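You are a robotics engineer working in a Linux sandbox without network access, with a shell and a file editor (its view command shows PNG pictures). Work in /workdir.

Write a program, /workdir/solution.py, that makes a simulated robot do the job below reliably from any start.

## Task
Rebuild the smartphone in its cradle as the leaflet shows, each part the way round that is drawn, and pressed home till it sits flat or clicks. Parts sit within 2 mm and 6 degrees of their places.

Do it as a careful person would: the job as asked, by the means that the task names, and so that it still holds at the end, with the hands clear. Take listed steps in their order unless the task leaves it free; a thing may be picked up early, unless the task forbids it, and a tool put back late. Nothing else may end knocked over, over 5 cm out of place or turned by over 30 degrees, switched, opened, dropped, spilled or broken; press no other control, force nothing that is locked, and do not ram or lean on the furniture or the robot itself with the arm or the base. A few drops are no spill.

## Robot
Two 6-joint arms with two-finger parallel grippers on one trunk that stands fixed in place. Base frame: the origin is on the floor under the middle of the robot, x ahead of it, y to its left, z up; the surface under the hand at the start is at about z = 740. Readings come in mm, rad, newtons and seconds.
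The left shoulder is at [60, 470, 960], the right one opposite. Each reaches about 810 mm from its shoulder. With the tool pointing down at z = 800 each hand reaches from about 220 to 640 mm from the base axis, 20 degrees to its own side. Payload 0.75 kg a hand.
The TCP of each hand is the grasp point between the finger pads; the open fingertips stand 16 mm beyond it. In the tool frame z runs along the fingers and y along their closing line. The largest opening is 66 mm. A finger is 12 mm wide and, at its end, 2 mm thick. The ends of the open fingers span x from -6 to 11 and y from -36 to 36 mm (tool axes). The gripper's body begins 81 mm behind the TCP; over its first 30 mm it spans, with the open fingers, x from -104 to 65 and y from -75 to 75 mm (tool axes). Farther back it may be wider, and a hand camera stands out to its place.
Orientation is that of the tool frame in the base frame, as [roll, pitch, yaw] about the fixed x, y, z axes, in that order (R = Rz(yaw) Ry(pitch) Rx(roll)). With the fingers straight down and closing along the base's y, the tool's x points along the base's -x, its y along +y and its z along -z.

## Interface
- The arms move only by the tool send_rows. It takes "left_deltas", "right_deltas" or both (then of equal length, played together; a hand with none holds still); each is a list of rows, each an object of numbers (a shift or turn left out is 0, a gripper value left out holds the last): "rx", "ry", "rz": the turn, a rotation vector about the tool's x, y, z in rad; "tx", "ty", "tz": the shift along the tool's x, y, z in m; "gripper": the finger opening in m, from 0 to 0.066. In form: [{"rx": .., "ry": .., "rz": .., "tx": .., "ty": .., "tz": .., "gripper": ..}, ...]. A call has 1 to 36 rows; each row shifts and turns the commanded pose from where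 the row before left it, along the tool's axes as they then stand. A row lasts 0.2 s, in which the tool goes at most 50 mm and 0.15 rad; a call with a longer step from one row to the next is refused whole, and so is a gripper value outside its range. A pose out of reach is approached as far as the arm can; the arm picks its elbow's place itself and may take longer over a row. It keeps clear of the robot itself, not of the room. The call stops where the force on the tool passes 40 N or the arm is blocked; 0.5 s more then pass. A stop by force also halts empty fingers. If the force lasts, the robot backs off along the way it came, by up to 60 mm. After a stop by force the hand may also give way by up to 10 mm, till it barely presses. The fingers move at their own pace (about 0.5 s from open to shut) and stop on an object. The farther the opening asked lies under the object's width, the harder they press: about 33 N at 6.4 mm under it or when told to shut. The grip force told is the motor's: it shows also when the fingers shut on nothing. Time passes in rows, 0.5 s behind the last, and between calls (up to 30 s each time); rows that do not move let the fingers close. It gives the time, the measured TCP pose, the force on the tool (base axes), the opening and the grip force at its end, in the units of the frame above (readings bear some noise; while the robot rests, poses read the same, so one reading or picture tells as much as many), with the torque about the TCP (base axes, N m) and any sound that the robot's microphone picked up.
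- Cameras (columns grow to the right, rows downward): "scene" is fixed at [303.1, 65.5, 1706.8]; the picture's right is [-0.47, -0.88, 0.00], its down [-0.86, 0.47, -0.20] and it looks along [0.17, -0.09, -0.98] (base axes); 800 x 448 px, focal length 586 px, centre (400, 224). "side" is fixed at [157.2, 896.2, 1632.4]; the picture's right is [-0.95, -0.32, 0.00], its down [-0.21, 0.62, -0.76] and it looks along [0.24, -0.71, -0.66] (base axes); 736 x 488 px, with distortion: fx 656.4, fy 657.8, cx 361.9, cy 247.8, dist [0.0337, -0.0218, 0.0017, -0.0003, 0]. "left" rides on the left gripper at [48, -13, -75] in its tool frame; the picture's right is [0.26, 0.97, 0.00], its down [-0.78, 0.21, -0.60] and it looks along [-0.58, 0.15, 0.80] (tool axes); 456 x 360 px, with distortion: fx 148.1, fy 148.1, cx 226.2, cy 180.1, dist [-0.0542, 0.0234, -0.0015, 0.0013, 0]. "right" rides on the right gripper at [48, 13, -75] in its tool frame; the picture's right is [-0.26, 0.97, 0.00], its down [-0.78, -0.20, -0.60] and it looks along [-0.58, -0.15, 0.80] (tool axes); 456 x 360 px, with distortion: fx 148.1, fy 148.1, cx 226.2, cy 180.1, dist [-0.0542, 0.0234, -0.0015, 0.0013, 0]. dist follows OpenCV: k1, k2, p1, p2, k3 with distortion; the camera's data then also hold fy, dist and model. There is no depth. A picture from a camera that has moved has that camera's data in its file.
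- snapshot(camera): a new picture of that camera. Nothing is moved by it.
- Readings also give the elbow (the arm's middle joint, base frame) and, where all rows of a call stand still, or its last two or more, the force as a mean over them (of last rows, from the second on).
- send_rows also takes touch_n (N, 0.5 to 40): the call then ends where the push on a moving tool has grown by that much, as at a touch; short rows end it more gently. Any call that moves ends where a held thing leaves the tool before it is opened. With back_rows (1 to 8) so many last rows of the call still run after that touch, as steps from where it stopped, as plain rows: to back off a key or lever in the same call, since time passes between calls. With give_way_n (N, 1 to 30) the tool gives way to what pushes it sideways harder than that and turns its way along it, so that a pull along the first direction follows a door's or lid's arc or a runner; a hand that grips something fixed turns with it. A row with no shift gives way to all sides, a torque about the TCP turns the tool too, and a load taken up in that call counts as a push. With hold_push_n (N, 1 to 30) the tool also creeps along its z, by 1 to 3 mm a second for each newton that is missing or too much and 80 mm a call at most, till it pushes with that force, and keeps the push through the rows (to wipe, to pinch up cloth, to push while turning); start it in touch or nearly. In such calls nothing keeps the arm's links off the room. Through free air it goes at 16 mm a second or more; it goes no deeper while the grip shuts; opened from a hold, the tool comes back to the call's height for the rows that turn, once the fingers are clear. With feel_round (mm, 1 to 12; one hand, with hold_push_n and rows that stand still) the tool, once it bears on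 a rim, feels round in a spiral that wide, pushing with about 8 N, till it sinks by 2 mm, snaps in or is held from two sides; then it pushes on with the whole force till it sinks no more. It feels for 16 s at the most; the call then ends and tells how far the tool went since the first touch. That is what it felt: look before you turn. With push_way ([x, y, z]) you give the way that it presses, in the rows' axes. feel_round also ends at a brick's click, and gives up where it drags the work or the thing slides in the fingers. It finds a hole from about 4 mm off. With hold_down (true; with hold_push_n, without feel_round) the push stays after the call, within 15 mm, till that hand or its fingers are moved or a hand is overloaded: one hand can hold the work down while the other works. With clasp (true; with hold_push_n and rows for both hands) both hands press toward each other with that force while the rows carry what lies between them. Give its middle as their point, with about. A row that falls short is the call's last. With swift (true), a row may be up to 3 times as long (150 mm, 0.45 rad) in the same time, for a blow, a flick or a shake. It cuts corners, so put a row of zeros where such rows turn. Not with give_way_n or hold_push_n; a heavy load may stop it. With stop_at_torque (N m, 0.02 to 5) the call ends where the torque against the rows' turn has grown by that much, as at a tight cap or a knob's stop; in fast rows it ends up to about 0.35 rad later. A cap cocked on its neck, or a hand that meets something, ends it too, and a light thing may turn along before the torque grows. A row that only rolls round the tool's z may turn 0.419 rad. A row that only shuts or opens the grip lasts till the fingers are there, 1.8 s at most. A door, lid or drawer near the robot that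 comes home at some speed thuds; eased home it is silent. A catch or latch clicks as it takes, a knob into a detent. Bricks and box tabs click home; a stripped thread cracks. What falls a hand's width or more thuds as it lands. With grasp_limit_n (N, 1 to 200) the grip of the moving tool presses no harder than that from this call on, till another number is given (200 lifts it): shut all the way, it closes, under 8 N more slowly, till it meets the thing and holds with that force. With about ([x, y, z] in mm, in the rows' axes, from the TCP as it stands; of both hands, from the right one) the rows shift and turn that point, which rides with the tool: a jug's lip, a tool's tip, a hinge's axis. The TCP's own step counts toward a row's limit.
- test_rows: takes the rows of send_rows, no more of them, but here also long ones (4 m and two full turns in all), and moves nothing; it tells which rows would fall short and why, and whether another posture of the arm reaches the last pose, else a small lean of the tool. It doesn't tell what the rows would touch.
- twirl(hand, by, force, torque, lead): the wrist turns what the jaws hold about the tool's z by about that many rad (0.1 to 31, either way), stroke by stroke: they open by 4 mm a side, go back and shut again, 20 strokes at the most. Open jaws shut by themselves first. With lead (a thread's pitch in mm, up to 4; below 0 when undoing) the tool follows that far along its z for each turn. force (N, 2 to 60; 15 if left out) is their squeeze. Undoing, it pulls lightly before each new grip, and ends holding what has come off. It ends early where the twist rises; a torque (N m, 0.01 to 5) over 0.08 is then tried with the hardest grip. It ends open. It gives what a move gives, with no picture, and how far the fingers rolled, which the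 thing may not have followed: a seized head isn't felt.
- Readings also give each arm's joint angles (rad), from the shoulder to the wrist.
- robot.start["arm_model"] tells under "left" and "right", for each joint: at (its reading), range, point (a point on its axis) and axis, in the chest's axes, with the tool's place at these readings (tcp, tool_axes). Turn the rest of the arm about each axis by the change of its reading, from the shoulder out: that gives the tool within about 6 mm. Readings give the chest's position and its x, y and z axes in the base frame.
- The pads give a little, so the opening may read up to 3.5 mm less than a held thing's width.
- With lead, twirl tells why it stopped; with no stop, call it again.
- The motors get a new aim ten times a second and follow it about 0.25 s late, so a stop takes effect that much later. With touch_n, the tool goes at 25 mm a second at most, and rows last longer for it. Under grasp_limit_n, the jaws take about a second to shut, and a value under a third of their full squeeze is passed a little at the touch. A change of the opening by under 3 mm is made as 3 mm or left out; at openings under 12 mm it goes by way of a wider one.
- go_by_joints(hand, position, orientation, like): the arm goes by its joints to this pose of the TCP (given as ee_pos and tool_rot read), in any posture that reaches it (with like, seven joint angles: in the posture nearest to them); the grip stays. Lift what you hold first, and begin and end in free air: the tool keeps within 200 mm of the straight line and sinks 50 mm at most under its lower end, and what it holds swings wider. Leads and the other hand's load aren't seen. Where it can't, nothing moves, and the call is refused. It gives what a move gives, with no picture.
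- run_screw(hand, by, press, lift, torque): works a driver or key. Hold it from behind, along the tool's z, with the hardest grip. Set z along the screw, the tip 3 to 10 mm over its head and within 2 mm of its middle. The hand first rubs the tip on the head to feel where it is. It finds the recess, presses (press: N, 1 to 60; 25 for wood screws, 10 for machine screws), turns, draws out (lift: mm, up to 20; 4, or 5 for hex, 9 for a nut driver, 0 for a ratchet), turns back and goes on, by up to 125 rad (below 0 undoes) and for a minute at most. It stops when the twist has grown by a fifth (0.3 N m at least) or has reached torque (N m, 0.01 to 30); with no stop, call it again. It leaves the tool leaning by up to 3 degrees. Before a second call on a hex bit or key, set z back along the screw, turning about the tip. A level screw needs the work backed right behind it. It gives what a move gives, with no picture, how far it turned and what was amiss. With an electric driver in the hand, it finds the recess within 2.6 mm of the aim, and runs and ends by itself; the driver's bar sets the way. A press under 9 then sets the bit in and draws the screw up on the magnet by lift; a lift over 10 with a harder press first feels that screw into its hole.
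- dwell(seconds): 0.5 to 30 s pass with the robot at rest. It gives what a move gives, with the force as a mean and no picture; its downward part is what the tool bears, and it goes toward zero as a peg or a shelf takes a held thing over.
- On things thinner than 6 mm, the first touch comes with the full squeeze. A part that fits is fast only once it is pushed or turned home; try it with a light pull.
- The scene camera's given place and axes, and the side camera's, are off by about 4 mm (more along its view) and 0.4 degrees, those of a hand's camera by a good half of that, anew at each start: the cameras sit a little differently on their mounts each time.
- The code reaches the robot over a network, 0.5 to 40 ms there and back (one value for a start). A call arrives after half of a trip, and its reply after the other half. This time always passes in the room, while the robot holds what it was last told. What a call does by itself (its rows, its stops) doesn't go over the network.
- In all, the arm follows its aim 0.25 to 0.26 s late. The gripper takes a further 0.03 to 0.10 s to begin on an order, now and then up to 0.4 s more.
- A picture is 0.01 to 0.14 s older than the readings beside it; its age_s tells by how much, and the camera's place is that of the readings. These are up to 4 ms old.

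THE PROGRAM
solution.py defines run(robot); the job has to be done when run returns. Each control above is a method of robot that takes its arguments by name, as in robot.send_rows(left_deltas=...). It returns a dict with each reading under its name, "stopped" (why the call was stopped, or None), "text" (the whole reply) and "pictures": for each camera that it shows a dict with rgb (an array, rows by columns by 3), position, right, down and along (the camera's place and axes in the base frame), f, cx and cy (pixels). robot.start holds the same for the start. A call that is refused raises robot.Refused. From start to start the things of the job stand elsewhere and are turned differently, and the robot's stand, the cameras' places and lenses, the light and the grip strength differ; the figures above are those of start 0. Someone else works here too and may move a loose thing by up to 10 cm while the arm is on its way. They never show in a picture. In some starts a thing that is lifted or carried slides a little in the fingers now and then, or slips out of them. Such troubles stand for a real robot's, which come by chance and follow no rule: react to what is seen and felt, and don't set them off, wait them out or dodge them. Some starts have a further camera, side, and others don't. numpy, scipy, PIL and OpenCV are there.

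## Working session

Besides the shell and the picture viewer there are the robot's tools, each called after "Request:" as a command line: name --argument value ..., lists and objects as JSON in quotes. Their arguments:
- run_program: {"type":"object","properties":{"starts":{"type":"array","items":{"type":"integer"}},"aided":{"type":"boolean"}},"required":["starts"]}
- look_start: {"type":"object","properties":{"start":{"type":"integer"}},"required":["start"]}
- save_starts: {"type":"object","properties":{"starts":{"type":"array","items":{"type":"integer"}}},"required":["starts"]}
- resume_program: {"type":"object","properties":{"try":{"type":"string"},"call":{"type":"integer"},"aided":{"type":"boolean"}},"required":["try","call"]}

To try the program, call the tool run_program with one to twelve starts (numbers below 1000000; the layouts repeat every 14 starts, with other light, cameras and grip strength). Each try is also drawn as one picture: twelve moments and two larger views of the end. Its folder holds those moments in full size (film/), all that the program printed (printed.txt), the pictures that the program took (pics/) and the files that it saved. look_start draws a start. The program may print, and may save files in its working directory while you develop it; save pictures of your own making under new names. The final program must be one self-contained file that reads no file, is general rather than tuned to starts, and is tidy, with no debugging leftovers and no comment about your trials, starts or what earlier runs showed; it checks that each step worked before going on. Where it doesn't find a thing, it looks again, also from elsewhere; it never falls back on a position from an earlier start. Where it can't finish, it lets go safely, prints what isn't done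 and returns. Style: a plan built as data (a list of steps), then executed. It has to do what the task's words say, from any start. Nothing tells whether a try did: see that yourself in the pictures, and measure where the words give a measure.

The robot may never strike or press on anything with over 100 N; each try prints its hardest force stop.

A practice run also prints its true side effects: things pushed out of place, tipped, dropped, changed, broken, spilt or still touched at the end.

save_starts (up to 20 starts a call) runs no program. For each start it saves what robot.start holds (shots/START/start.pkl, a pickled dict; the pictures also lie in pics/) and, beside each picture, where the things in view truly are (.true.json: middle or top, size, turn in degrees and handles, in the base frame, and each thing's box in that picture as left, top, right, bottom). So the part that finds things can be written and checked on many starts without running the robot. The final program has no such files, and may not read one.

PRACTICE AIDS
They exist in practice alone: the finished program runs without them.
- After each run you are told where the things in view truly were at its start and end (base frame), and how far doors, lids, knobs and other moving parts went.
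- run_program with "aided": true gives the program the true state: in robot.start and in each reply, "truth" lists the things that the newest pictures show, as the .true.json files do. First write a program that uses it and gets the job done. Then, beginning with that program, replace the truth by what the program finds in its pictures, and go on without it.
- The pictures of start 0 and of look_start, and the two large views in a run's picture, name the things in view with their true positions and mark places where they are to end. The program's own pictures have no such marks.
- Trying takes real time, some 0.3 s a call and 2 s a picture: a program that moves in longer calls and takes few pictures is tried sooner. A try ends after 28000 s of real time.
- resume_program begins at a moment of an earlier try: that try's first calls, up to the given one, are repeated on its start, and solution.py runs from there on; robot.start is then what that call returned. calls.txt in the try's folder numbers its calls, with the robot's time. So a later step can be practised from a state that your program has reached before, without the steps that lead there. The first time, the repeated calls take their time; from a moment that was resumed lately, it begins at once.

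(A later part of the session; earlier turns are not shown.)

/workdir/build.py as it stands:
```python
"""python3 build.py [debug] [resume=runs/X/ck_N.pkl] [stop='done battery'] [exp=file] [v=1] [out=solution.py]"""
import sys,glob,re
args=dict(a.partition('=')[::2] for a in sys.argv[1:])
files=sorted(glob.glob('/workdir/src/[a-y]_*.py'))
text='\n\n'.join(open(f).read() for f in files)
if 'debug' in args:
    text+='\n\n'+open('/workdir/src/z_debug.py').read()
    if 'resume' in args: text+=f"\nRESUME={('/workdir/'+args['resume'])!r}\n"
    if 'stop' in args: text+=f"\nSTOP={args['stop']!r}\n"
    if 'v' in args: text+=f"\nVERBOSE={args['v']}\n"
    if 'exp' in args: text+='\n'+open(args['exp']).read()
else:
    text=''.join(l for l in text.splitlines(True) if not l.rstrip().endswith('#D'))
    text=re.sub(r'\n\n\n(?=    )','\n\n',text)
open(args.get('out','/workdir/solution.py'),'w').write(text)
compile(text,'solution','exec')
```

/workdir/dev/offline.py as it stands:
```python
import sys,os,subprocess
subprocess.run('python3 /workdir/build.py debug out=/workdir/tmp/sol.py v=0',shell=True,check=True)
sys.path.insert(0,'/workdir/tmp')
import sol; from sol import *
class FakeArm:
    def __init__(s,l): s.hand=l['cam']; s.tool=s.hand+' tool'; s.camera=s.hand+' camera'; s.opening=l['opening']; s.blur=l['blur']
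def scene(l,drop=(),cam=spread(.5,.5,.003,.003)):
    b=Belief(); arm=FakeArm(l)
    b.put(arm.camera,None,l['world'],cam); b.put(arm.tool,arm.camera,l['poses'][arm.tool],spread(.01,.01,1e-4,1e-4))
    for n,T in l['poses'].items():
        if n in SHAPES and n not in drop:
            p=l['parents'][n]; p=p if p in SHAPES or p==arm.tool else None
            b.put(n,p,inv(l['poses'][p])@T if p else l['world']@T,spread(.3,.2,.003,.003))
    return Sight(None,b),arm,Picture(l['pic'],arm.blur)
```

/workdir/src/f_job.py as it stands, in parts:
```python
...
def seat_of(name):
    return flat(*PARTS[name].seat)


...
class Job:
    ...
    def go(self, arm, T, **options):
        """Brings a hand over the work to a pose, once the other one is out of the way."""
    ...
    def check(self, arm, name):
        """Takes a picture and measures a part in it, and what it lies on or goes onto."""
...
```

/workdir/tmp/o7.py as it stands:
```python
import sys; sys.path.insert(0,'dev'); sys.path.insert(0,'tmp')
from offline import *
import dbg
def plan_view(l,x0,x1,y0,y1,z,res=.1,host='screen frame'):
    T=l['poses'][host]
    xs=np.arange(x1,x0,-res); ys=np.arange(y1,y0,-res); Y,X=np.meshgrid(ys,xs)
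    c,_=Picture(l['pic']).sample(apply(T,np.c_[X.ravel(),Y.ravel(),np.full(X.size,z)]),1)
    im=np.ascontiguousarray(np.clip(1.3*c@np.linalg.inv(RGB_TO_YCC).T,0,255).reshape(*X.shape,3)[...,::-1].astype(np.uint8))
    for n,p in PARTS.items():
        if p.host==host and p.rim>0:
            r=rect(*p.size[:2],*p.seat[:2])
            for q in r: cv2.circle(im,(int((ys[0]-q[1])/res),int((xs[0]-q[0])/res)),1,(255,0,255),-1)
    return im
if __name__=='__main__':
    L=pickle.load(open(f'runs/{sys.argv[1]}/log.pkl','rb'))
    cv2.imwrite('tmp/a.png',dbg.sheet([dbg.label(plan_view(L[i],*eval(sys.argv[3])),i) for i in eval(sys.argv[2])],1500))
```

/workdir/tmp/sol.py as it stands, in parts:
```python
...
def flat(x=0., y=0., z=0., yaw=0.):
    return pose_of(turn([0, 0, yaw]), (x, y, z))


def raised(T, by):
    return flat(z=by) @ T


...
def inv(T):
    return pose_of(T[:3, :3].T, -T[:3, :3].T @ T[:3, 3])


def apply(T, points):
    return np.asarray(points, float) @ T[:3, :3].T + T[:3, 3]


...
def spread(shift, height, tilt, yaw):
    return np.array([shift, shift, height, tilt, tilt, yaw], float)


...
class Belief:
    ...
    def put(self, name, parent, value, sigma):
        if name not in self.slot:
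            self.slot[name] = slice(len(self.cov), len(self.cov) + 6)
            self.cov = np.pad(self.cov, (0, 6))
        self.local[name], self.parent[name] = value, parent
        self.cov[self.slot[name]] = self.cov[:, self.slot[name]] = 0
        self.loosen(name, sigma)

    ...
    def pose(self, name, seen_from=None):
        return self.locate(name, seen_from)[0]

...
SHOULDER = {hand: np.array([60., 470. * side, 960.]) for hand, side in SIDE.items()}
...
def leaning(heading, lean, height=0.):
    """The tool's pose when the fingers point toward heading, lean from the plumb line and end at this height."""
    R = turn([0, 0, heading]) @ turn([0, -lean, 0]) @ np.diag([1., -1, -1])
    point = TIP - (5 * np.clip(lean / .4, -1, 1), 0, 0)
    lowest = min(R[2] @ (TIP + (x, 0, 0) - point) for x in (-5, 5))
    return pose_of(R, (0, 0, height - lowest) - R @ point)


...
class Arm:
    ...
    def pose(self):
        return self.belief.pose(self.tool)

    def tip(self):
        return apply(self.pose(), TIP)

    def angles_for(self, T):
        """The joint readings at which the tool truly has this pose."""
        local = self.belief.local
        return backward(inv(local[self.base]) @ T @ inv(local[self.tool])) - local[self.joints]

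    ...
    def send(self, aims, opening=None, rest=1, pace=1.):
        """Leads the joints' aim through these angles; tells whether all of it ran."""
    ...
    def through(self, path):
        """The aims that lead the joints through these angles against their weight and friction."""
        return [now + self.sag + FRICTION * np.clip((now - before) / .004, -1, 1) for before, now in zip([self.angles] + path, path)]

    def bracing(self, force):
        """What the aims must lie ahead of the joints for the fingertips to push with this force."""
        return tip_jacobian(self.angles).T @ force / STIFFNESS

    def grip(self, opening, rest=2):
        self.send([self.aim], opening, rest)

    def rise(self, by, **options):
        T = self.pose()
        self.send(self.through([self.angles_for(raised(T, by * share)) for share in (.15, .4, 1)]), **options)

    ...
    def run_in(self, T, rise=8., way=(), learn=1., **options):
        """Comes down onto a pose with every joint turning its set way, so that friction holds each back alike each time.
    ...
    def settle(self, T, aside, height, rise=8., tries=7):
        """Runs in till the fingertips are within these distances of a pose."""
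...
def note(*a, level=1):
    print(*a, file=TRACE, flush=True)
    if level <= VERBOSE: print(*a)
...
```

```bash
cd /workdir && grep -v "^   run\|picture\|see . \(cradle\|module\|screen\|wide mat\)\|rough\|OFFSET" runs/024_start14/trace.txt | sed -E 's/ +/ /g' | cut -c1-150 | grep -v "see.*like 0.[6-9].*chi [01]" | head -230
```

```text
 INSPECT earpiece [ -0.19 -0.04 0.22 33.91 -12.87 19.56] [ 0.25 0.25 0.41 34.02 30.72 16.63]
 INSPECT wide camera [ 0. -0.11 0.02 0.08 -0.01 -0.2 ] [0.09 0.09 0.1 1.99 1.99 4.74]
 INSPECT main camera [ 0.01 0.02 -0.03 -0.01 0.04 0.92] [0.09 0.09 0.09 1.99 1.99 4.64]
 INSPECT earpiece [ -0.31 -0.04 0.5 36.06 -12. 18.09] [ 0.21 0.23 0.33 27.21 28.49 13.83]
 INSPECT wide camera [ 0.03 -0.11 0.01 0.12 -0.02 -0.34] [0.08 0.09 0.09 1.99 1.99 4.69]
 INSPECT main camera [ 0.01 0.02 -0.03 -0.05 0.03 1.4 ] [0.08 0.08 0.09 1.99 1.99 4.57]
LEG charging socket right cost 0.0 heading 90 lean 28 tilt [0. 0.] None
 shut [-0.18 -0.76 -0.42] width 16.8 of 18
CK 205 held charging socket t=311 truth [502.0, -168.0, 785.0] yaw -86.0 tilt 1 [782.0, 788.0]
 down [ 2.04 0.55 0.85 75.56 -63.74 -0.34] corner [ 2.07 0.6 -0.26]
 drag [ -0.95 -1. 1.53 78.61 -71.77 -1.72] corner [-0.92 -0.94 0.34] F [15.7 15.6 -2.7]
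 ease [ -0.59 -0.43 1.31 86.63 -72.2 -10.1 ] corner [-0.61 -0.29 0.05] F [10.5 12.8 -2.6]
 room 10
 INSPECT charging socket [-0.31 -0.06 0.77 -2.37 -7.34 16.48] [ 0.16 0.16 0.26 23.6 13.4 9.55]
 INSPECT charging socket [-0.43 -0.01 0.98 3.57 -5.93 17.83] [ 0.12 0.14 0.19 18.57 12.46 8.48]
CK 223 placed charging socket t=341 truth [488.0, 39.0, 766.0] yaw -88.0 tilt 0 [763.0, 769.0]
 push 6 [-1.51 0.09 -0.61] F [-5.1 -6.3 11.6] aim1 1.041 False
NEWS 354.3 ['heard: snap']
 push 11 [-0.7 0.06 0.64] F [-0.5 -0.8 14.9] aim1 1.058 True
PRESSED charging socket True
CK 234 done charging socket t=356 truth [488.0, 40.0, 765.0] yaw -89.0 tilt 0 [762.0, 767.0]
LEG vibration unit right cost 0.0 heading 0 lean 28 tilt [0. 0.] None
 shut [0.26 0.24 0.26] width 9.6 of 11
CK 245 held vibration unit t=373 truth [505.0, -229.0, 784.0] yaw -87.0 tilt 2 [781.0, 787.0]
 down [ 1.3 1.89 0.48 102.81 -70.29 -2.23] corner [ 1.33 1.96 -0.64]
 drag [ -0.57 -0.43 -0.5 109.11 -71.13 -4.88] corner [-0.55 -0.33 -1.67] F [11.5 14.9 -4.1]
 ease [ -0.53 -0.41 -0.27 110.8 -73.29 -6.76] corner [-0.53 -0.29 -1.46] F [ 0.8 -0.3 -0.6]
 room 7
 INSPECT vibration unit [ 0. -0.12 -0.36 5.07 3.23 -1.02] [ 0.21 0.23 0.32 39.13 23.57 14.8 ]
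 INSPECT vibration unit [-0.13 -0.18 -0.12 -6.39 6.52 -1.26] [ 0.16 0.17 0.23 24.42 20.66 13.21]
CK 262 placed vibration unit t=395 truth [488.0, 24.0, 765.0] yaw -90.0 tilt 0 [762.0, 767.0]
 push 6 [-0.87 0.28 -0.43] F [6.4 6.8 9.9] aim1 0.995 False
 push 11 [-0.49 1.27 -0.22] F [ 1.4 -0.3 13.9] aim1 1.011 False
 push 16 [-0.16 1.55 0.05] F [ 5.5 6.2 18.6] aim1 1.027 False
 push 22 [0.03 1.76 0.25] F [16. 18.4 24.1] aim1 1.047 False
PRESSED vibration unit False
CK 273 done vibration unit t=410 truth [488.0, 24.0, 765.0] yaw -90.0 tilt 0 [762.0, 767.0]
LEG loudspeaker right cost 3.5 heading 90 lean 36 tilt [0. 0.] None
 shut [-2.91 -1.53 -1.03] width 16.8 of 18
CK 283 held loudspeaker t=431 truth [498.0, -106.0, 783.0] yaw -87.0 tilt 1 [780.0, 786.0]
 see r loudspeaker like -0.22 sup -0.04 shift [ 0. -0.56 -0.08] [ 1. 0. -1.] chi 0.6 blur 0.55
 see r loudspeaker like -0.20 sup -0.08 shift [-0.07 -0.1 -0.05] [-0. 0. -2.] chi 0.2 blur 0.55
 down [ 3.04 1.74 -0.22 51.54 -63.43 -0.83] corner [ 3.06 1.78 -1.36]
 down [ 0.93 1.4 0.07 51.63 -61.21 3.16] corner [ 1. 1.4 -1.05]
 drag [ -3.16 -1.25 -0.68 56.33 -64.18 8.05] corner [-3.04 -1.29 -1.87] F [10.5 12.2 -2.4]
 ease [ -3.26 -1.01 -0.67 58.78 -67.53 11.95] corner [-3.09 -1.08 -1.92] F [ 6.5 6.9 -1.4]
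 room 10
 INSPECT loudspeaker [ -0.16 -0.11 0.01 -14.45 -10.64 -4.77] [ 0.11 0.11 0.21 16.26 11.63 7.44]
 INSPECT loudspeaker [ -0.2 -0.08 0.07 -8.01 -10. -4.31] [ 0.1 0.1 0.17 12.69 11.11 6.72]
CK 301 placed loudspeaker t=461 truth [488.0, 60.0, 765.0] yaw -90.0 tilt 0 [762.0, 767.0]
 push 6 [-0.54 0.12 -0.43] F [-2.8 -5.2 11.6] aim1 1.025 False
 push 11 [ 0.14 0.44 -0.27] F [ 2.2 0.1 15.9] aim1 1.042 False
 push 16 [ 0.3 0.43 -0.05] F [ 2.5 4.6 21.2] aim1 1.059 False
 push 22 [0.98 0.95 0.36] F [ 4.1 5.4 27.8] aim1 1.079 False
PRESSED loudspeaker False
CK 312 done loudspeaker t=476 truth [488.0, 61.0, 765.0] yaw -90.0 tilt 0 [762.0, 767.0]
LEG main board left cost 0.5 heading 0 lean 36 tilt [0. 0.] None
 shut [-0.3 1.94 0.18] width 52.3 of 53
CK 324 held main board t=494 truth [416.0, 215.0, 785.0] yaw -92.0 tilt 3 [781.0, 788.0]
 down [ 2.33 -1.81 1.08 -23.9 -48.64 4.51] corner [ 2.24 -1.88 -0.14]
 drag [ -0.79 1.3 1.15 -30.14 -54.03 1.94] corner [-0.8 1.25 -0.3 ] F [ 7.8 -7. -3.7]
 ease [ -0.48 1.19 1.65 -30.26 -56.82 2.82] corner [-0.52 1.13 0.17] F [ 4.5 -5.1 -0.9]
 room 10
 see l main board like 0.91 sup 0.80 shift [ 0.1 0.1 -1.66] [29. 19. 2.] chi 2.1 blur 0.55
 INSPECT main board [ 0.18 0.11 -1.67 13.23 10.3 -1.59] [0.12 0.08 0.22 8.12 8.38 3.83]
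 INSPECT main board [ 0.05 0.11 -1.48 16.27 15.22 -1.38] [0.09 0.08 0.17 5.53 7.61 3.01]
CK 340 placed main board t=516 truth [571.0, 46.0, 764.0] yaw -90.0 tilt 0 [762.0, 766.0]
 push 6 [-0.6 0.39 -0.48] F [-3.3 4.5 10.6] aim1 1.031 False
 push 11 [-0.31 0.13 -0.42] F [ 0.7 0.8 18. ] aim1 1.048 False
 push 16 [ 0.35 -1.03 -0.03] F [ 3.2 -1.4 22.1] aim1 1.064 False
 push 22 [ 0.43 -1.37 -0.02] F [10. -7. 29.3] aim1 1.084 False
PRESSED main board False
CK 350 done main board t=528 truth [571.0, 45.0, 764.0] yaw -90.0 tilt 0 [762.0, 766.0]
LEG card reader right cost 0.0 heading 0 lean 28 tilt None [400. -40. 740.01 0. ]
 shut [-0.04 0.42 -0.87] width 15.8 of 17
 see r card reader like 0.42 sup 0.51 shift [ 0.21 -0.19 -0.02] [-0. 0. 2.] chi 0.4 blur 0.55
 room 10
LEG card reader left cost 3.5 heading 0 lean 36 tilt [0. 0.] None
 unsettled pick
 shut [-0.36 -0.16 -0.51] width 15.8 of 17
CK 384 held card reader t=579 truth [392.0, -37.0, 763.0] yaw -90.0 tilt 1 [762.0, 765.0]
 down [ 1.46 -1.52 0.57 -67.15 -80.61 1.54] corner [ 1.5 -1.57 -0.57]
 drag [ -0.32 1.29 0.67 -73.61 -86.25 0.09] corner [-0.27 1.24 -0.56] F [ 15.7 -14. -4.7]
 ease [ -0.12 0.74 0.92 -78.93 -86.28 2.73] corner [-0.09 0.67 -0.36] F [ 4.4 -4.5 -0.5]
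 room 10
 INSPECT card reader [ 0.34 0.21 0.86 -8.67 3.27 20.11] [ 0.2 0.13 0.36 27.01 18.15 14.73]
 INSPECT card reader [ 0.07 0.26 1.29 6.1 5.55 22.43] [ 0.13 0.12 0.24 16.45 16.32 11.14]
CK 401 placed card reader t=602 truth [571.0, 32.0, 767.0] yaw -88.0 tilt 0 [766.0, 769.0]
NEWS 608.9 ['heard: snap']
 push 6 [-0.96 -1.32 0.73] F [-0.2 3.6 10.8] aim1 1.021 True
PRESSED card reader True
CK 408 done card reader t=611 truth [572.0, 31.0, 766.0] yaw -89.0 tilt 0 [764.0, 767.0]
LEG chip shield right cost 0.0 heading 0 lean 28 tilt None [400. -40. 740.01 0. ]
 shut [ 0. -0.47 0.06] width 22.8 of 24
 room 10
LEG chip shield left cost 0.0 heading 0 lean 28 tilt [0. 0.] None
 unsettled pick
 shut [-1.05 2.54 -0.84] width 22.8 of 24
CK 443 held chip shield t=664 truth [395.0, -42.0, 763.0] yaw -91.0 tilt 1 [762.0, 765.0]
 see l chip shield like 0.52 sup 0.44 shift [ 0.42 -0.57 0.16] [ 2. -0. 8.] chi 0.9 blur 0.55
 see l chip shield like 0.53 sup 0.46 shift [ 0.16 -0.64 0.05] [ 1. 0. -0.] chi 0.7 blur 0.59
 down [ 2.15 -2. 1.19 -48. -61.96 0.38] corner [ 2.19 -2.03 0.06]
 drag [ -1.77 3.09 -0.94 -48.35 -61.01 4.9 ] corner [-1.79 3.01 -2.06] F [ 11.7 -10.9 -2.5]
 ease [ -1.34 3.08 -0.81 -48.4 -63.01 4.87] corner [-1.36 3.01 -1.95] F [-0.4 0.2 -1.9]
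 room 10
 INSPECT chip shield [ -0.05 -0.71 0.92 -14.36 -39.07 -1.9 ] [ 0.13 0.11 0.28 20.33 16.28 8.68]
 INSPECT chip shield [ -0.17 -0.76 1.17 -22.38 -32.09 -5.74] [ 0.11 0.1 0.23 12.52 14.78 7.26]
CK 458 placed chip shield t=683 truth [571.0, 56.0, 767.0] yaw -90.0 tilt 0 [766.0, 769.0]
 push 6 [-0.04 -0.3 0.8 ] F [-3.4 3.5 9.9] aim1 1.041 False
NEWS 694.5 ['heard: snap']
 push 11 [ 0.47 -1.13 2.14] F [ 1.8 0.2 13. ] aim1 1.058 True
PRESSED chip shield True
CK 468 done chip shield t=696 truth [571.0, 56.0, 766.0] yaw -92.0 tilt 0 [764.0, 767.0]
LEG battery left cost 0.0 heading 0 lean 28 tilt [0. 0.] None
 shut [ 0.44 0.25 -0.42] width 52.3 of 53
CK 479 held battery t=712 truth [421.0, 306.0, 785.0] yaw -92.0 tilt 1 [782.0, 789.0]
 down [ 2.6 -3.67 1.89 -23.77 -25.15 -3.23] corner [ 2.7 -3.6 0.56]
 down [ 2.68 -1.46 1.57 -21.88 -25.3 -2.33] corner [ 2.76 -1.41 0.28]
 drag [ -0.24 1.47 1.09 -29.32 -29.24 0.61] corner [-0.23 1.43 -0.5 ] F [ 13.6 -12.8 -3.7]
 ease [ -0.06 0.96 0.44 -32.93 -31.07 -4.31] corner [ 0.08 1.05 -1.3 ] F [ 8.4 -8.7 -0.6]
 room 10
 see l main board like 0.92 sup 0.80 shift [0.06 0.2 0. ] [-1. -2. 0.] chi 2.5 blur 0.55
 see l battery like 0.95 sup 0.82 shift [-0.17 0.05 0.11] [ 30. -17. 4.] chi 2.0 blur 0.55
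 INSPECT battery [-0.18 0.06 -0.49 7.16 11.51 -3.02] [0.1 0.07 0.19 5.12 3.83 2.45]
 INSPECT battery [-0.24 0.06 -0.43 3.97 11.96 -4.45] [0.08 0.07 0.16 3.83 3.63 2.13]
CK 497 placed battery t=737 truth [528.0, 46.0, 765.0] yaw -90.0 tilt 0 [762.0, 767.0]
 push 6 [ 0.02 0.76 -0.48] F [-1.4 3.4 8.5] aim1 0.940 False
 push 11 [-0.09 0.42 -0.24] F [ 4.2 -3.5 14.1] aim1 0.956 False
 push 16 [-0.13 -0.13 -0.09] F [ 0.4 1.1 20.3] aim1 0.972 False
 push 22 [-0.06 -0.56 -0.19] F [ 8.8 -5.9 27.1] aim1 0.991 False
PRESSED battery False
CK 508 done battery t=751 truth [529.0, 45.0, 765.0] yaw -90.0 tilt 0 [762.0, 767.0]
LEG board cover left cost 6.5 heading -90 lean 36 tilt [6. 0.] None
 shut [-0.64 0.53 -0.3 ] width 22.8 of 24
CK 520 held board cover t=774 truth [386.0, -133.0, 776.0] yaw -87.0 tilt 1 [775.0, 777.0]
 see l main board like 0.00 sup 0.00 shift [0. 0. 0.] [0. 0. 0.] chi 0.0 blur 0.55
 down [ 1.21 -1.87 0.64 -7.25 -103.27 -4.66] corner [ 1.41 -1.82 -0.79]
 down [ 0.36 -1.44 2.04 -0.86 -107.41 -4.88] corner [ 0.57 -1.38 0.73]
 down [ 1.62 -0.78 2.2 0.75 -113.48 2.89] corner [ 1.61 -0.81 0.86]
 down [ 0.56 -1.66 1.69 -5.55 -107.04 4.32] corner [ 0.52 -1.72 0.25]
 down [ 0.2 -0.89 2.13 -2.57 -104.93 0.43] corner [ 0.26 -0.9 0.81]
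 down [ 0.85 -1.09 1.96 -5.58 -107.13 2.31] corner [ 0.87 -1.12 0.52]
 room 10
 see l main board like 0.00 sup 0.00 shift [0. 0. 0.] [0. 0. 0.] chi 0.0 blur 0.55
 see l board cover like 0.84 sup 0.65 shift [ 0.5 -2.52 -0.12] [ 0. 20. 3.] chi 2.2 blur 0.55
 INSPECT board cover [ 0.58 -2.54 0.09 -2.12 -5.47 3. ] [0.1 0.09 0.19 7.07 6.84 3.62]
 INSPECT board cover [ 0.53 -2.59 0.18 1.88 -3.86 4.69] [0.08 0.08 0.17 5.56 6.53 2.93]
CK 546 placed board cover t=816 truth [573.0, 43.0, 770.0] yaw -90.0 tilt 0 [769.0, 770.0]
 push 6 [ 0.63 -0.6 0.3 ] F [-4.3 4.3 10.5] aim1 1.024 False
NEWS 824.6 ['heard: snap']
 push 11 [ 1.03 -1.23 1.38] F [ 0.3 1.4 14.4] aim1 1.040 True
 see l main board like 0.00 sup 0.00 shift [0. 0. 0.] [0. 0. 0.] chi 0.0 blur 0.55
 see l board cover like 0.27 sup 0.19 shift [-0.07 0.04 -0. ] [-0. -0. 2.] chi 0.5 blur 0.55
PRESSED board cover True
CK 554 done board cover t=827 truth [572.0, 45.0, 768.0] yaw -80.0 tilt 0 [768.0, 769.0]
LEG speaker cover right cost 2.5 heading 90 lean 36 tilt [0. 0.] None
 shut [-0.77 -0.16 -0.63] width 14.9 of 18
NEWS 849.9 ['stopped in row 4 (right hand): the held thing left the tool; the commanded pose is now the measured one']
CK 565 held speaker cover t=850 truth [389.0, -189.0, 747.0] yaw 174.0 tilt 0 [746.0, 747.0]
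 see r speaker cover like 0.50 sup 0.34 shift [-1.04 0.37 0.07] [ 4. -1. 17.] chi 1.4 blur 0.55
 down [-0.61 -0.43 0.63 5.22 1.62 -0.6 ] corner [-0.62 -0.42 0.5 ]
 down [ 1.23 0.9 0.82 0.56 -0.28 -0.24] corner [1.22 0.9 0.8 ]
 down [ 0.62 -1.1 0.79 1.43 -6.35 -1.1 ] corner [ 0.59 -1.09 0.69]
 down [ 1.79 -0.27 0.59 2.43 -5.48 -3.73] corner [ 1.68 -0.24 0.48]
 down [ 0.67 0.59 0.9 1.45 -1.64 -6.61] corner [0.49 0.65 0.85]
 down [-0.21 1.2 0.91 4.55 -1.21 -0.37] corner [-0.22 1.21 0.78]
 room 10
 see r main board like 0.51 sup 0.41 shift [0. 0.01 0.01] [-0. 0. -0.] chi 0.2 blur 0.55
 see r speaker cover like 0.56 sup 0.35 shift [ 0.43 -0.63 -0.13] [-8. 0. 16.] chi 0.8 blur 0.55
 see r speaker cover like 0.42 sup 0.27 shift [-0.03 0.26 -0.31] [-16. 36. 6.] chi 0.9 blur 0.55
 INSPECT speaker cover [ 0.42 -0.62 -0.12 -7.95 0.15 16.04] [ 0.27 0.44 0.74 49.63 55.86 14.41]
 see r speaker cover like 0.42 sup 0.39 shift [-0.05 0. -0.04] [ -1. -11. 4.] chi 0.5 blur 0.57
 INSPECT speaker cover [ 0.42 -0.62 -0.12 -7.98 0.14 16.06] [ 0.27 0.44 0.74 49.63 55.86 14.41]
CK 589 placed speaker cover t=891 truth [389.0, -189.0, 747.0] yaw 174.0 tilt 0 [746.0, 747.0]
 push 6 [ 1.06 -0.2 0.83] F [0.9 0. 7.8] aim1 1.007 False
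 push 11 [1.49 0.2 1.03] F [ 1.8 0.9 12.3] aim1 1.023 False
 push 16 [1.91 0.46 1.19] F [ 5.5 7.7 18.4] aim1 1.040 False
 push 22 [2.95 1.47 1.38] F [ 5.5 5.8 24.2] aim1 1.060 False
 see r speaker cover like 0.44 sup 0.35 shift [-0.16 -0.03 -0.19] [ 2. -6. -5.] chi 0.6 blur 0.55
PRESSED speaker cover False
CK 602 done speaker cover t=908 truth [389.0, -189.0, 747.0] yaw 174.0 tilt 0 [746.0, 747.0]
LEG back cover right cost 0.0 heading 0 lean 28 tilt None [380. 0. 740.01 0. ]
 shut [-1.52 -0.8 0.02] width 58.8 of 60
 see r back cover like 0.74 sup 0.73 shift [ 1.24 -1.57 -0.48] [-10. -21. -7.] chi 3.1 blur 0.55
 room 10
 see r back cover like 0.75 sup 0.71 shift [-0.38 -0.05 -0.98] [0. 7. 2.] chi 3.3 blur 0.61
LEG back cover left cost 0.0 heading 0 lean 28 tilt [0. 0.] None
 see l back cover like 0.78 sup 0.74 shift [ 0.23 -0.02 -0.67] [ 1. 3. -2.] chi 2.8 blur 0.55
 see l back cover like 0.76 sup 0.73 shift [ 0.32 -0.09 -0.22] [-0. 6. -3.] chi 3.3 blur 0.55
 shut [-0.93 0.13 -0.08] width 58.8 of 60
CK 633 held back cover t=968 truth [374.0, 2.0, 770.0] yaw -90.0 tilt 0 [766.0, 775.0]
 see l main board like 0.00 sup 0.00 shift [0. 0. 0.] [0. 0. 0.] chi 0.0 blur 0.55
 see l main board like 0.00 sup 0.00 shift [0. 0. 0.] [0. 0. 0.] chi 0.0 blur 0.55
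 down [ 0.7 0.22 3.75 -22.75 -14.72 0.96] corner [0.68 0.13 2.07]
 down [ 0.19 0.53 3.84 -19.93 -13.79 -4.64] corner [0.34 0.83 2.3 ]
 down [ -0.14 0.48 3.54 -24.39 -12.35 0.04] corner [-0.13 0.45 1.97]
 down [ -0.43 0.65 3.75 -25.31 -13.12 0.51] corner [-0.44 0.59 2.1 ]
 drag [ 1.11 -0.9 3.49 -32.29 -12.11 5.97] corner [ 0.95 -1.34 1.7 ] F [-11.4 12.5 4.3]
 ease [ 1.32 -0.71 3.39 -32.32 -13.05 5.93] corner [ 1.15 -1.14 1.54] F [ 6.5 -6.9 -0.3]
 room 10
 see l main board like 0.00 sup 0.00 shift [0. 0. 0.] [0. 0. 0.] chi 0.0 blur 0.55
 see l back cover like 0.77 sup 0.75 shift [ 0.08 -0.17 1.31] [-83. -3. -5.] chi 2.1 blur 0.55
 see l back cover like 0.81 sup 0.79 shift [-0.04 -0. 0.5 ] [ 6. -12. 1.] chi 3.9 blur 0.55
 INSPECT back cover [ -0.02 -0.14 1.54 -78.3 -11.6 -4.23] [0.1 0.07 0.14 5.03 2.63 1.33]
 INSPECT back cover [ 0.01 -0.17 1.58 -80.86 -11.27 -4.31] [0.09 0.06 0.12 3.89 2.34 1.18]
CK 656 placed back cover t=999 truth [540.0, 46.0, 770.0] yaw -90.0 tilt 6 [762.0, 778.0]
 push 6 [-0.53 -2.15 -0.17] F [-4.5 5. 9.2] aim1 0.948 False
 push 11 [-0.62 -2.37 0.07] F [ 4.8 -4.2 15. ] aim1 0.964 False
 push 16 [-0.66 -2.69 0.05] F [ 1.2 0. 21.9] aim1 0.980 False
 push 22 [-0.18 -3.49 -0.14] F [ 7.6 -5.2 26.2] aim1 0.999 False
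 see l main board like 0.00 sup 0.00 shift [0. 0. 0.] [0. 0. 0.] chi 0.0 blur 0.55
 see l back cover like 0.59 sup 0.66 shift [0.13 0.35 0.09] [-3. 0. 6.] chi 4.6 blur 0.55
PRESSED back cover False
CK 668 done back cover t=1014 truth [540.0, 47.0, 770.0] yaw -89.0 tilt 6 [762.0, 778.0]
```

```bash
cd /workdir
grep -n "picture\|^CK\|^LEG" runs/024_start14/trace.txt | awk -F: '{print $2}' | cut -c1-28 | sed -E 's/  picture ([0-9]+).*/\1/' | tr '\n' ' ' | fold -w 220; python3 tmp/o7.py 024_start14 "[1,45,57,58,59,66,70,71,72,73]" "(10,72,-34,34,9.5,.2)"
```

```text
0 1 LEG charging socket right co 2 3 CK 205 held charging socket  4 5 6 7 8 CK 223 placed charging socke 9 CK 234 done charging socket  LEG vibration unit right cos 10 11 CK 245 held vibration unit t 12 13 14 15 16 CK 26
2 placed vibration unit 17 CK 273 done vibration unit t LEG loudspeaker right cost 3 18 19 CK 283 held loudspeaker t=43 20 21 22 23 24 CK 301 placed loudspeaker t= 25 CK 312 done loudspeaker t=47 LEG main board left cost
 0.5 26 27 CK 324 held main board t=494 28 29 30 31 32 CK 340 placed main board t=5 33 CK 350 done main board t=528 LEG card reader right cost 0 34 35 36 37 LEG card reader left cost 3. 38 39 CK 384 held card reader t=57
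 40 41 42 43 44 CK 401 placed card reader t= 45 CK 408 done card reader t=61 LEG chip shield right cost 0 46 47 48 49 LEG chip shield left cost 0. 50 51 CK 443 held chip shield t=66 52 53 54 55 56 CK 458 placed chip shie
ld t= 57 CK 468 done chip shield t=69 LEG battery left cost 0.0 he 58 59 CK 479 held battery t=712 tr 60 61 62 63 64 CK 497 placed battery t=737  65 CK 508 done battery t=751 tr LEG board cover left cost 6. 66 67 CK 520 
held board cover t=77 68 69 70 71 72 CK 546 placed board cover t= 73 CK 554 done board cover t=82 LEG speaker cover right cost 74 75 CK 565 held speaker cover t= 76 77 78 79 80 CK 589 placed speaker cover  81 CK 602 done
 speaker cover t= LEG back cover right cost 0. 82 83 84 85 LEG back cover left cost 0.0 86 87 CK 633 held back cover t=968 88 89 90 91 92 CK 656 placed back cover t=9 93 CK 668 done back cover t=101 END calls 669 picture
s 94 cp 
```

View /workdir/tmp/a.png

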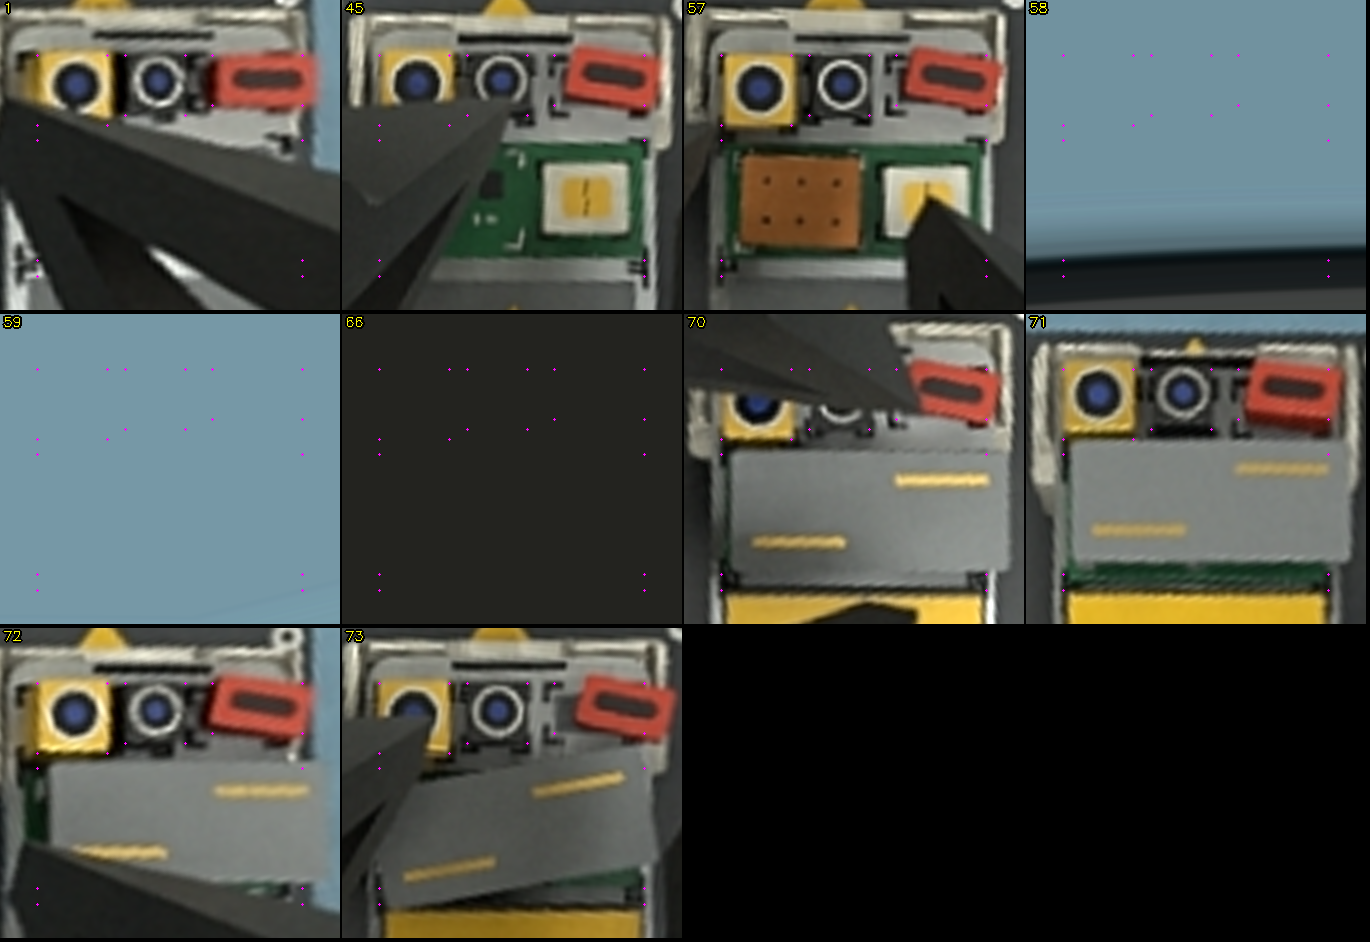

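```bash
cd /workdir && cat > tmp/spy.py <<'E'
def told(job, *names, camera='left'):
    job.robot.snapshot(camera=camera)
    return '; '.join(f"{t['name'][:7]} {[int(c) for c in t['centre']]} y{t['yaw']:.0f} t{t['tilt']} {[int(c) for c in t['foot_top_z']]}" for t in job.robot.truth if t['name'].startswith(names))
def spy_on(job, arm, *names):
    call = arm.call
    def spy(rows, **k):
        r = call(rows, **k)
        note(len(rows), 'F', arm.force.round(), 'tip', (apply(inv(job.belief.pose('screen frame')), arm.tip())).round(1), 'o', arm.opening, 'C' if arm.clicked else '', told(job, *names, camera=arm.hand), level=0)
        return r
    arm.call = spy
E
cat tmp/spy.py > tmp/e4.py; cat >> tmp/e4.py <<'E'
def experiment(job):
    arm = job.arms[0]; name = 'board cover'; belief = job.belief
    top = apply(belief.pose(name), (0, 0, 1.5)); away = top - SHOULDER[arm.hand]
    T = flat(*top) @ leaning(np.arctan2(away[1], away[0]) + .35, np.radians(36))
    job.go(arm, raised(T, 8), opening=0)
    arm.settle(raised(T, 2), 1., 1.2, rise=6, tries=4)
    arm.clicked = False
    spy_on(job, arm, 'board c', 'earp')
    arm.run_in(raised(T, -1), rise=6, learn=0)
    touching, down = arm.aim, arm.bracing(np.array([0, 0, -1.]))
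    for force in (2, 4, 6, 8, 10, 12, 14):
        arm.send([touching + force * down], rest=1)
        if arm.clicked: break
    arm.send([touching], rest=0)
    arm.rise(14, pace=.5)
    arm.grip(66)
    belief.put(name, 'screen frame', seat_of(name), spread(2, .7, .02, .15))
    job.check(arm, name)
    T = belief.pose(name) @ leaning(0, np.radians(32), -1.5)
    job.go(arm, raised(T, 10))
    arm.settle(T, 1, .7)
    arm.grip(0, rest=3)
    c = belief.pose(name)
    for deg in (-4, -8):
        arm.send(arm.through([arm.angles_for(c @ flat(yaw=np.radians(deg)) @ inv(c) @ T)]), rest=2)
        note('torque', arm.reply['left_wrist_torque'], level=0)
    arm.grip(66)
    arm.grip(0, rest=3)
    base = arm.angles + arm.sag
    for f in (5, 10, 15, 20):
        arm.send([base + arm.bracing(np.array([0, 0, f]))], rest=2)
    arm.grip(66)
E
python3 build.py debug resume=runs/024_start14/ck_546.pkl v=1 exp=tmp/e4.py
```

```text
(no output)
```

Request:
resume_program --try "024_start14" --call 546 --aided true

```text
start 14: the program ran to its end; ended at 859 s after 57 calls; force stops 0; side effects: none; picture: runs/025_start14/film.png
truly, at the start (base frame, mm): screen frame middle [553.0, 212.0, 756.0], turned -92.0 degrees; earpiece middle [559.0, -226.0, 755.0], turned -86.0 degrees; loudspeaker middle [496.0, -106.0, 756.0], turned -86.0 degrees; vibration unit middle [504.0, -230.0, 756.0], turned -86.0 degrees; main board middle [416.0, 217.0, 755.0], turned -92.0 degrees; flat battery pack middle [420.0, 307.0, 756.0], turned -92.0 degrees; main camera middle [551.0, -102.0, 756.0], turned -86.0 degrees; wide camera middle [555.0, -164.0, 756.0], turned -86.0 degrees; charging socket block middle [500.0, -168.0, 756.0], turned -86.0 degrees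; chip shield middle [443.0, -137.0, 754.0], turned -86.0 degrees; card reader middle [447.0, -207.0, 754.0], turned -86.0 degrees; board cover middle [385.0, -131.0, 754.0], turned -86.0 degrees; speaker cover middle [391.0, -220.0, 754.0], turned -86.0 degrees; back cover middle [399.0, 62.0, 744.0], turned 5.0 degrees; module mat middle [470.0, -170.0, 746.0], turned -86.0 degrees; wide plug middle [355.0, -458.0, 744.0], turned -90.0 degrees
truly, at the end (base frame, mm): screen frame middle [540.0, 45.0, 761.0], turned -90.0 degrees; earpiece middle [597.0, 26.0, 765.0], turned -103.0 degrees; loudspeaker middle [489.0, 61.0, 765.0], turned -90.0 degrees; vibration unit middle [488.0, 24.0, 765.0], turned -90.0 degrees; main board middle [572.0, 45.0, 764.0], turned -90.0 degrees; flat battery pack middle [529.0, 45.0, 765.0], turned -90.0 degrees; main camera middle [594.0, 65.0, 765.0], turned -90.0 degrees; wide camera middle [595.0, 48.0, 765.0], turned -89.0 degrees; charging socket block middle [488.0, 40.0, 765.0], turned -89.0 degrees; chip shield middle [572.0, 57.0, 766.0], turned -92.0 degrees; card reader middle [572.0, 31.0, 766.0], turned -89.0 degrees; board cover middle [595.0, -21.0, 744.0], turned -156.0 degrees; speaker cover middle [391.0, -220.0, 754.0], turned -86.0 degrees; back cover middle [399.0, 62.0, 744.0], turned 5.0 degrees; leaflet middle [777.0, 58.0, 873.0], turned -91.0 degrees; wide plug middle [355.0, -458.0, 744.0], turned -90.0 degrees
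9]; board c [572, 41, 768] y-90 t0 [767, 769]
3 F [ 1.  1. -1.] tip [38.9 -7.  30.4] o 66.0  earpiec [597, 26, 765] y-102 t7 [762, 769]; board c [572, 41, 768] y-90 t0 [767, 769]
   see l main board      like 0.00 sup 0.00 shift [0. 0. 0.] [0. 0. 0.] chi 0.0 blur 0.55
   OFFSET board cover [ 0.31 -3.65 -0.87  9.22 -0.16 -2.72]
10 F [-10.  11.   2.] tip [38.5 -4.6 20.8] o 66.0  earpiec [597, 26, 765] y-102 t7 [762, 769]; board c [572, 41, 768] y-90 t0 [767, 769]
5 F [-7.  8.  2.] tip [35.7 -3.3 11.9] o 66.0  earpiec [597, 26, 765] y-102 t7 [762, 769]; board c [572, 41, 768] y-90 t0 [767, 769]
5 F [-4.  4.  1.] tip [37.  -4.7  9.2] o 66.0  earpiec [597, 26, 765] y-102 t7 [762, 769]; board c [572, 41, 768] y-90 t0 [767, 769]
5 F [-11.  12.   4.] tip [36.1 -2.7 11.1] o 66.0  earpiec [597, 26, 765] y-102 t7 [762, 769]; board c [572, 41, 768] y-90 t0 [767, 769]
5 F [-11.  11.   2.] tip [36.  -3.9 11.3] o 66.0  earpiec [597, 26, 765] y-102 t7 [762, 769]; board c [572, 41, 768] y-90 t0 [767, 769]
4 F [ 3. -2.  2.] tip [37.4 -5.1 11.9] o 54.0  earpiec [597, 26, 765] y-102 t7 [762, 769]; board c [573, 41, 769] y-91 t1 [768, 770]
3 F [  9. -10.  -3.] tip [34.7 -4.7 11.6] o 54.0  earpiec [597, 26, 765] y-102 t7 [762, 769]; board c [571, 41, 769] y-94 t1 [768, 770]
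torque [0.04, -0.04, 0.09]
3 F [ 10. -11.  -5.] tip [33.7 -3.6 11.4] o 54.0  earpiec [597, 26, 765] y-102 t7 [762, 769]; board c [570, 42, 769] y-98 t1 [768, 770]
torque [0.05, 0.02, 0.09]
3 F [-1.  2.  1.] tip [34.7 -2.8 11.4] o 66.0  earpiec [597, 26, 765] y-102 t7 [762, 769]; board c [571, 43, 768] y-98 t0 [767, 769]
4 F [-2.  3.  1.] tip [34.6 -3.5 11.1] o 54.0  earpiec [597, 26, 765] y-102 t7 [762, 769]; board c [570, 42, 768] y-98 t0 [767, 769]
NEWS 854.5 ['heard: pop']
3 F [  9. -10.  -4.] tip [38.8 -8.1 18.2] o 54.0  earpiec [597, 25, 765] y-102 t7 [762, 769]; board c [575, 38, 775] y-99 t2 [774, 777]
NEWS 855.6 ['heard: snap']
3 F [ 3. -3. -3.] tip [ 43.8 -10.9  32.6] o 54.0 C earpiec [597, 25, 765] y-102 t7 [762, 769]; board c [580, 35, 790] y-99 t3 [788, 791]
3 F [ 3. -2. -4.] tip [ 52.4 -15.9  51.6] o 54.0 C earpiec [597, 25, 765] y-102 t7 [762, 769]; board c [588, 30, 808] y-100 t6 [806, 811]
3 F [-2.  1. -4.] tip [ 59.  -23.   73.9] o 54.0 C earpiec [597, 25, 765] y-102 t7 [762, 769]; board c [594, 23, 831] y-101 t9 [827, 834]
3 F [ 1. -1. -3.] tip [ 59.1 -22.9  74.4] o 66.0 C earpiec [597, 26, 765] y-103 t7 [762, 769]; board c [595, -21, 744] y-156 t9 [740, 748]
END calls 603 pictures 1 cpu 1
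```

```bash
cd /workdir && head -16 runs/025_start14/printed.txt | cut -c1-170; grep -n "NEWS" runs/025_start14/trace.txt
```

```text
5 F [-7.  7.  3.] tip [37.  -4.3 15.3] o 0.0  earpiec [597, 26, 765] y-102 t7 [762, 769]; board c [572, 42, 770] y-89 t0 [769, 770]
2 F [-5.  6.  4.] tip [37.  -4.3 15. ] o 0.0  earpiec [597, 26, 765] y-102 t7 [762, 769]; board c [572, 42, 770] y-90 t0 [769, 770]
2 F [-6.  7.  8.] tip [37.1 -4.3 14.8] o 0.0  earpiec [597, 26, 765] y-102 t7 [762, 769]; board c [572, 42, 769] y-89 t0 [769, 770]
2 F [ 1.  0. 10.] tip [37.  -4.2 14.7] o 0.0  earpiec [597, 26, 765] y-102 t7 [762, 769]; board c [572, 42, 769] y-90 t0 [769, 770]
2 F [ 4. -4. 11.] tip [36.9 -4.2 14.7] o 0.0  earpiec [597, 26, 765] y-102 t7 [762, 769]; board c [572, 42, 769] y-90 t0 [769, 770]
2 F [-3.  3. 15.] tip [36.5 -4.1 14.4] o 0.0  earpiec [597, 26, 765] y-102 t7 [762, 769]; board c [571, 42, 769] y-90 t0 [768, 770]
2 F [ 2. -0. 17.] tip [35.  -3.2 12.8] o 0.0  earpiec [596, 26, 765] y-102 t7 [762, 769]; board c [570, 43, 767] y-90 t1 [766, 768]
2 F [-3.  4. 19.] tip [34.9 -3.1 12.8] o 0.0  earpiec [596, 26, 765] y-102 t7 [762, 769]; board c [570, 43, 767] y-90 t1 [766, 769]
2 F [-3.  2.  3.] tip [37.7 -6.6 14.4] o 0.0  earpiec [597, 26, 765] y-102 t7 [762, 769]; board c [572, 41, 768] y-90 t0 [767, 769]
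4 F [ 9. -9. -4.] tip [38.  -7.3 29.6] o 0.0  earpiec [597, 26, 765] y-102 t7 [762, 769]; board c [572, 41, 768] y-90 t0 [767, 769]
3 F [ 1.  1. -1.] tip [38.9 -7.  30.4] o 66.0  earpiec [597, 26, 765] y-102 t7 [762, 769]; board c [572, 41, 768] y-90 t0 [767, 769]
   see l main board      like 0.00 sup 0.00 shift [0. 0. 0.] [0. 0. 0.] chi 0.0 blur 0.55
   OFFSET board cover [ 0.31 -3.65 -0.87  9.22 -0.16 -2.72]
10 F [-10.  11.   2.] tip [38.5 -4.6 20.8] o 66.0  earpiec [597, 26, 765] y-102 t7 [762, 769]; board c [572, 41, 768] y-90 t0 [767, 769]
5 F [-7.  8.  2.] tip [35.7 -3.3 11.9] o 66.0  earpiec [597, 26, 765] y-102 t7 [762, 769]; board c [572, 41, 768] y-90 t0 [767, 769]
5 F [-4.  4.  1.] tip [37.  -4.7  9.2] o 66.0  earpiec [597, 26, 765] y-102 t7 [762, 769]; board c [572, 41, 768] y-90 t0 [767, 769]
40:NEWS 854.5 ['heard: pop']
42:NEWS 855.6 ['heard: snap']
```

```bash
cd /workdir && sed -i 's/    job.robot.snapshot(camera=camera)/    h = job.robot.snapshot(camera=camera).get("heard")\n    if h: note("SNAPSHOT HEARD", h, level=0)/' tmp/spy.py && cat tmp/spy.py > tmp/e4.py; cat >> tmp/e4.py <<'E'
def experiment(job):
    arm = job.arms[0]; name = 'board cover'; belief = job.belief
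    arm.grip(66)
    belief.put(name, 'screen frame', seat_of(name) @ flat(yaw=.17), spread(2, .7, .02, .1))
    job.check(arm, name)
    T = belief.pose(name) @ leaning(0, np.radians(32), -1.5)
    job.go(arm, raised(T, 10))
    arm.settle(T, 1, .7)
    arm.clicked = False
    spy_on(job, arm, 'board c', 'main b')
    arm.grip(0, rest=3)
    c = belief.pose(name)
    for deg in (-5, -10):
        arm.send(arm.through([arm.angles_for(c @ flat(yaw=np.radians(deg)) @ inv(c) @ T)]), rest=2)
        note('torque', arm.reply['left_wrist_torque'], level=0)
    arm.grip(66)
    arm.grip(0, rest=3)
    base = arm.angles + arm.sag
    for f in (1, 2, 3, 4, 5, 7):
        arm.send([base + arm.bracing(np.array([0, 0, f]))], rest=2)
E
python3 build.py debug resume=runs/024_start14/ck_554.pkl v=1 exp=tmp/e4.py
```

```text
(no output)
```

Request:
resume_program --try "024_start14" --call 554 --aided true

```text
start 14: the program ran to its end; ended at 858 s after 32 calls; force stops 0; side effects: sp board cover is still touched; picture: runs/026_start14/film.png
truly, at the start (base frame, mm): screen frame middle [553.0, 212.0, 756.0], turned -92.0 degrees; earpiece middle [559.0, -226.0, 755.0], turned -86.0 degrees; loudspeaker middle [496.0, -106.0, 756.0], turned -86.0 degrees; vibration unit middle [504.0, -230.0, 756.0], turned -86.0 degrees; main board middle [416.0, 217.0, 755.0], turned -92.0 degrees; flat battery pack middle [420.0, 307.0, 756.0], turned -92.0 degrees; main camera middle [551.0, -102.0, 756.0], turned -86.0 degrees; wide camera middle [555.0, -164.0, 756.0], turned -86.0 degrees; charging socket block middle [500.0, -168.0, 756.0], turned -86.0 degrees; chip shield middle [443.0, -137.0, 754.0], turned -86.0 degrees; card reader middle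 [447.0, -207.0, 754.0], turned -86.0 degrees; board cover middle [385.0, -131.0, 754.0], turned -86.0 degrees; speaker cover middle [391.0, -220.0, 754.0], turned -86.0 degrees; back cover middle [399.0, 62.0, 744.0], turned 5.0 degrees; module mat middle [470.0, -170.0, 746.0], turned -86.0 degrees; wide plug middle [355.0, -458.0, 744.0], turned -90.0 degrees
truly, at the end (base frame, mm): screen frame middle [540.0, 45.0, 761.0], turned -90.0 degrees; earpiece middle [597.0, 23.0, 766.0], turned -103.0 degrees; loudspeaker middle [489.0, 60.0, 765.0], turned -90.0 degrees; vibration unit middle [489.0, 23.0, 765.0], turned -90.0 degrees; main board middle [572.0, 45.0, 764.0], turned -90.0 degrees; flat battery pack middle [529.0, 45.0, 765.0], turned -90.0 degrees; main camera middle [594.0, 65.0, 766.0], turned -90.0 degrees; wide camera middle [595.0, 48.0, 765.0], turned -89.0 degrees; charging socket block middle [489.0, 39.0, 765.0], turned -89.0 degrees; board cover middle [572.0, 45.0, 768.0], turned -80.0 degrees; speaker cover middle [391.0, -220.0, 754.0], turned -86.0 degrees; back cover middle [399.0, 62.0, 744.0], turned 5.0 degrees; leaflet middle [777.0, 58.0, 873.0], turned -91.0 degrees; wide plug middle [355.0, -458.0, 744.0], turned -90.0 degrees; wide parts mat middle [503.0, 259.0, 746.0], turned -92.0 degrees; module mat middle [470.0, -170.0, 746.0], turned -86.0 degrees
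   OFFSET board cover [  0.08  -0.25  -0.46   8.3    2.21 172.82]
NEWS 835.1 ['left hand out of reach, approached as far as the arm can: row 4 (row 4: joint 2 at its end (1 is at the shoulder); short by 5.0 mm and 0.0 rad)']
4 F [ 5. -4. -2.] tip [ 50.9 -12.3  79.3] o 0.0  main bo [572, 45, 764] y-90 t0 [762, 766]; board c [572, 45, 768] y-80 t0 [768, 769]
5 F [-11.   9.  13.] tip [36.7 -1.5 13.6] o 0.0  main bo [572, 45, 764] y-90 t0 [762, 766]; board c [572, 45, 768] y-80 t0 [768, 769]
torque [0.17, 0.03, 0.1]
3 F [ 1. -4. 11.] tip [37.7 -2.6 13.4] o 0.0  main bo [572, 45, 764] y-90 t0 [762, 766]; board c [572, 45, 768] y-80 t0 [767, 769]
torque [0.06, -0.02, 0.13]
3 F [ 2. -6.  8.] tip [ 32.7 -13.9  14.7] o 65.3  main bo [571, 45, 764] y-90 t0 [762, 766]; board c [572, 46, 768] y-80 t0 [768, 769]
4 F [-9.  8. 12.] tip [41.9  4.6 13.4] o 0.0  main bo [572, 45, 764] y-90 t0 [762, 766]; board c [572, 45, 768] y-80 t0 [768, 769]
3 F [ 1. -3. 13.] tip [43.1  3.6 13.5] o 0.0  main bo [572, 45, 764] y-90 t0 [762, 766]; board c [572, 45, 768] y-80 t0 [768, 769]
3 F [ 2. -3. 10.] tip [43.5  3.3 13.5] o 0.0  main bo [572, 45, 764] y-90 t0 [762, 766]; board c [572, 45, 768] y-80 t0 [768, 769]
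3 F [-4.  2. 10.] tip [43.5  3.2 13.5] o 0.0  main bo [572, 45, 764] y-90 t0 [762, 766]; board c [572, 45, 768] y-80 t0 [768, 769]
3 F [-4.  5.  6.] tip [44.1  2.9 13.9] o 0.0  main bo [572, 45, 764] y-90 t0 [762, 766]; board c [572, 45, 768] y-80 t0 [768, 769]
3 F [-3.  3.  3.] tip [44.7  1.7 13.8] o 0.0  main bo [572, 45, 764] y-90 t0 [762, 766]; board c [572, 45, 768] y-80 t0 [768, 769]
3 F [ 6. -5. -1.] tip [45.6  0.3 14.1] o 0.0  main bo [572, 45, 764] y-90 t0 [762, 766]; board c [572, 45, 768] y-80 t0 [768, 769]
END calls 586 pictures 1 cpu 1
```

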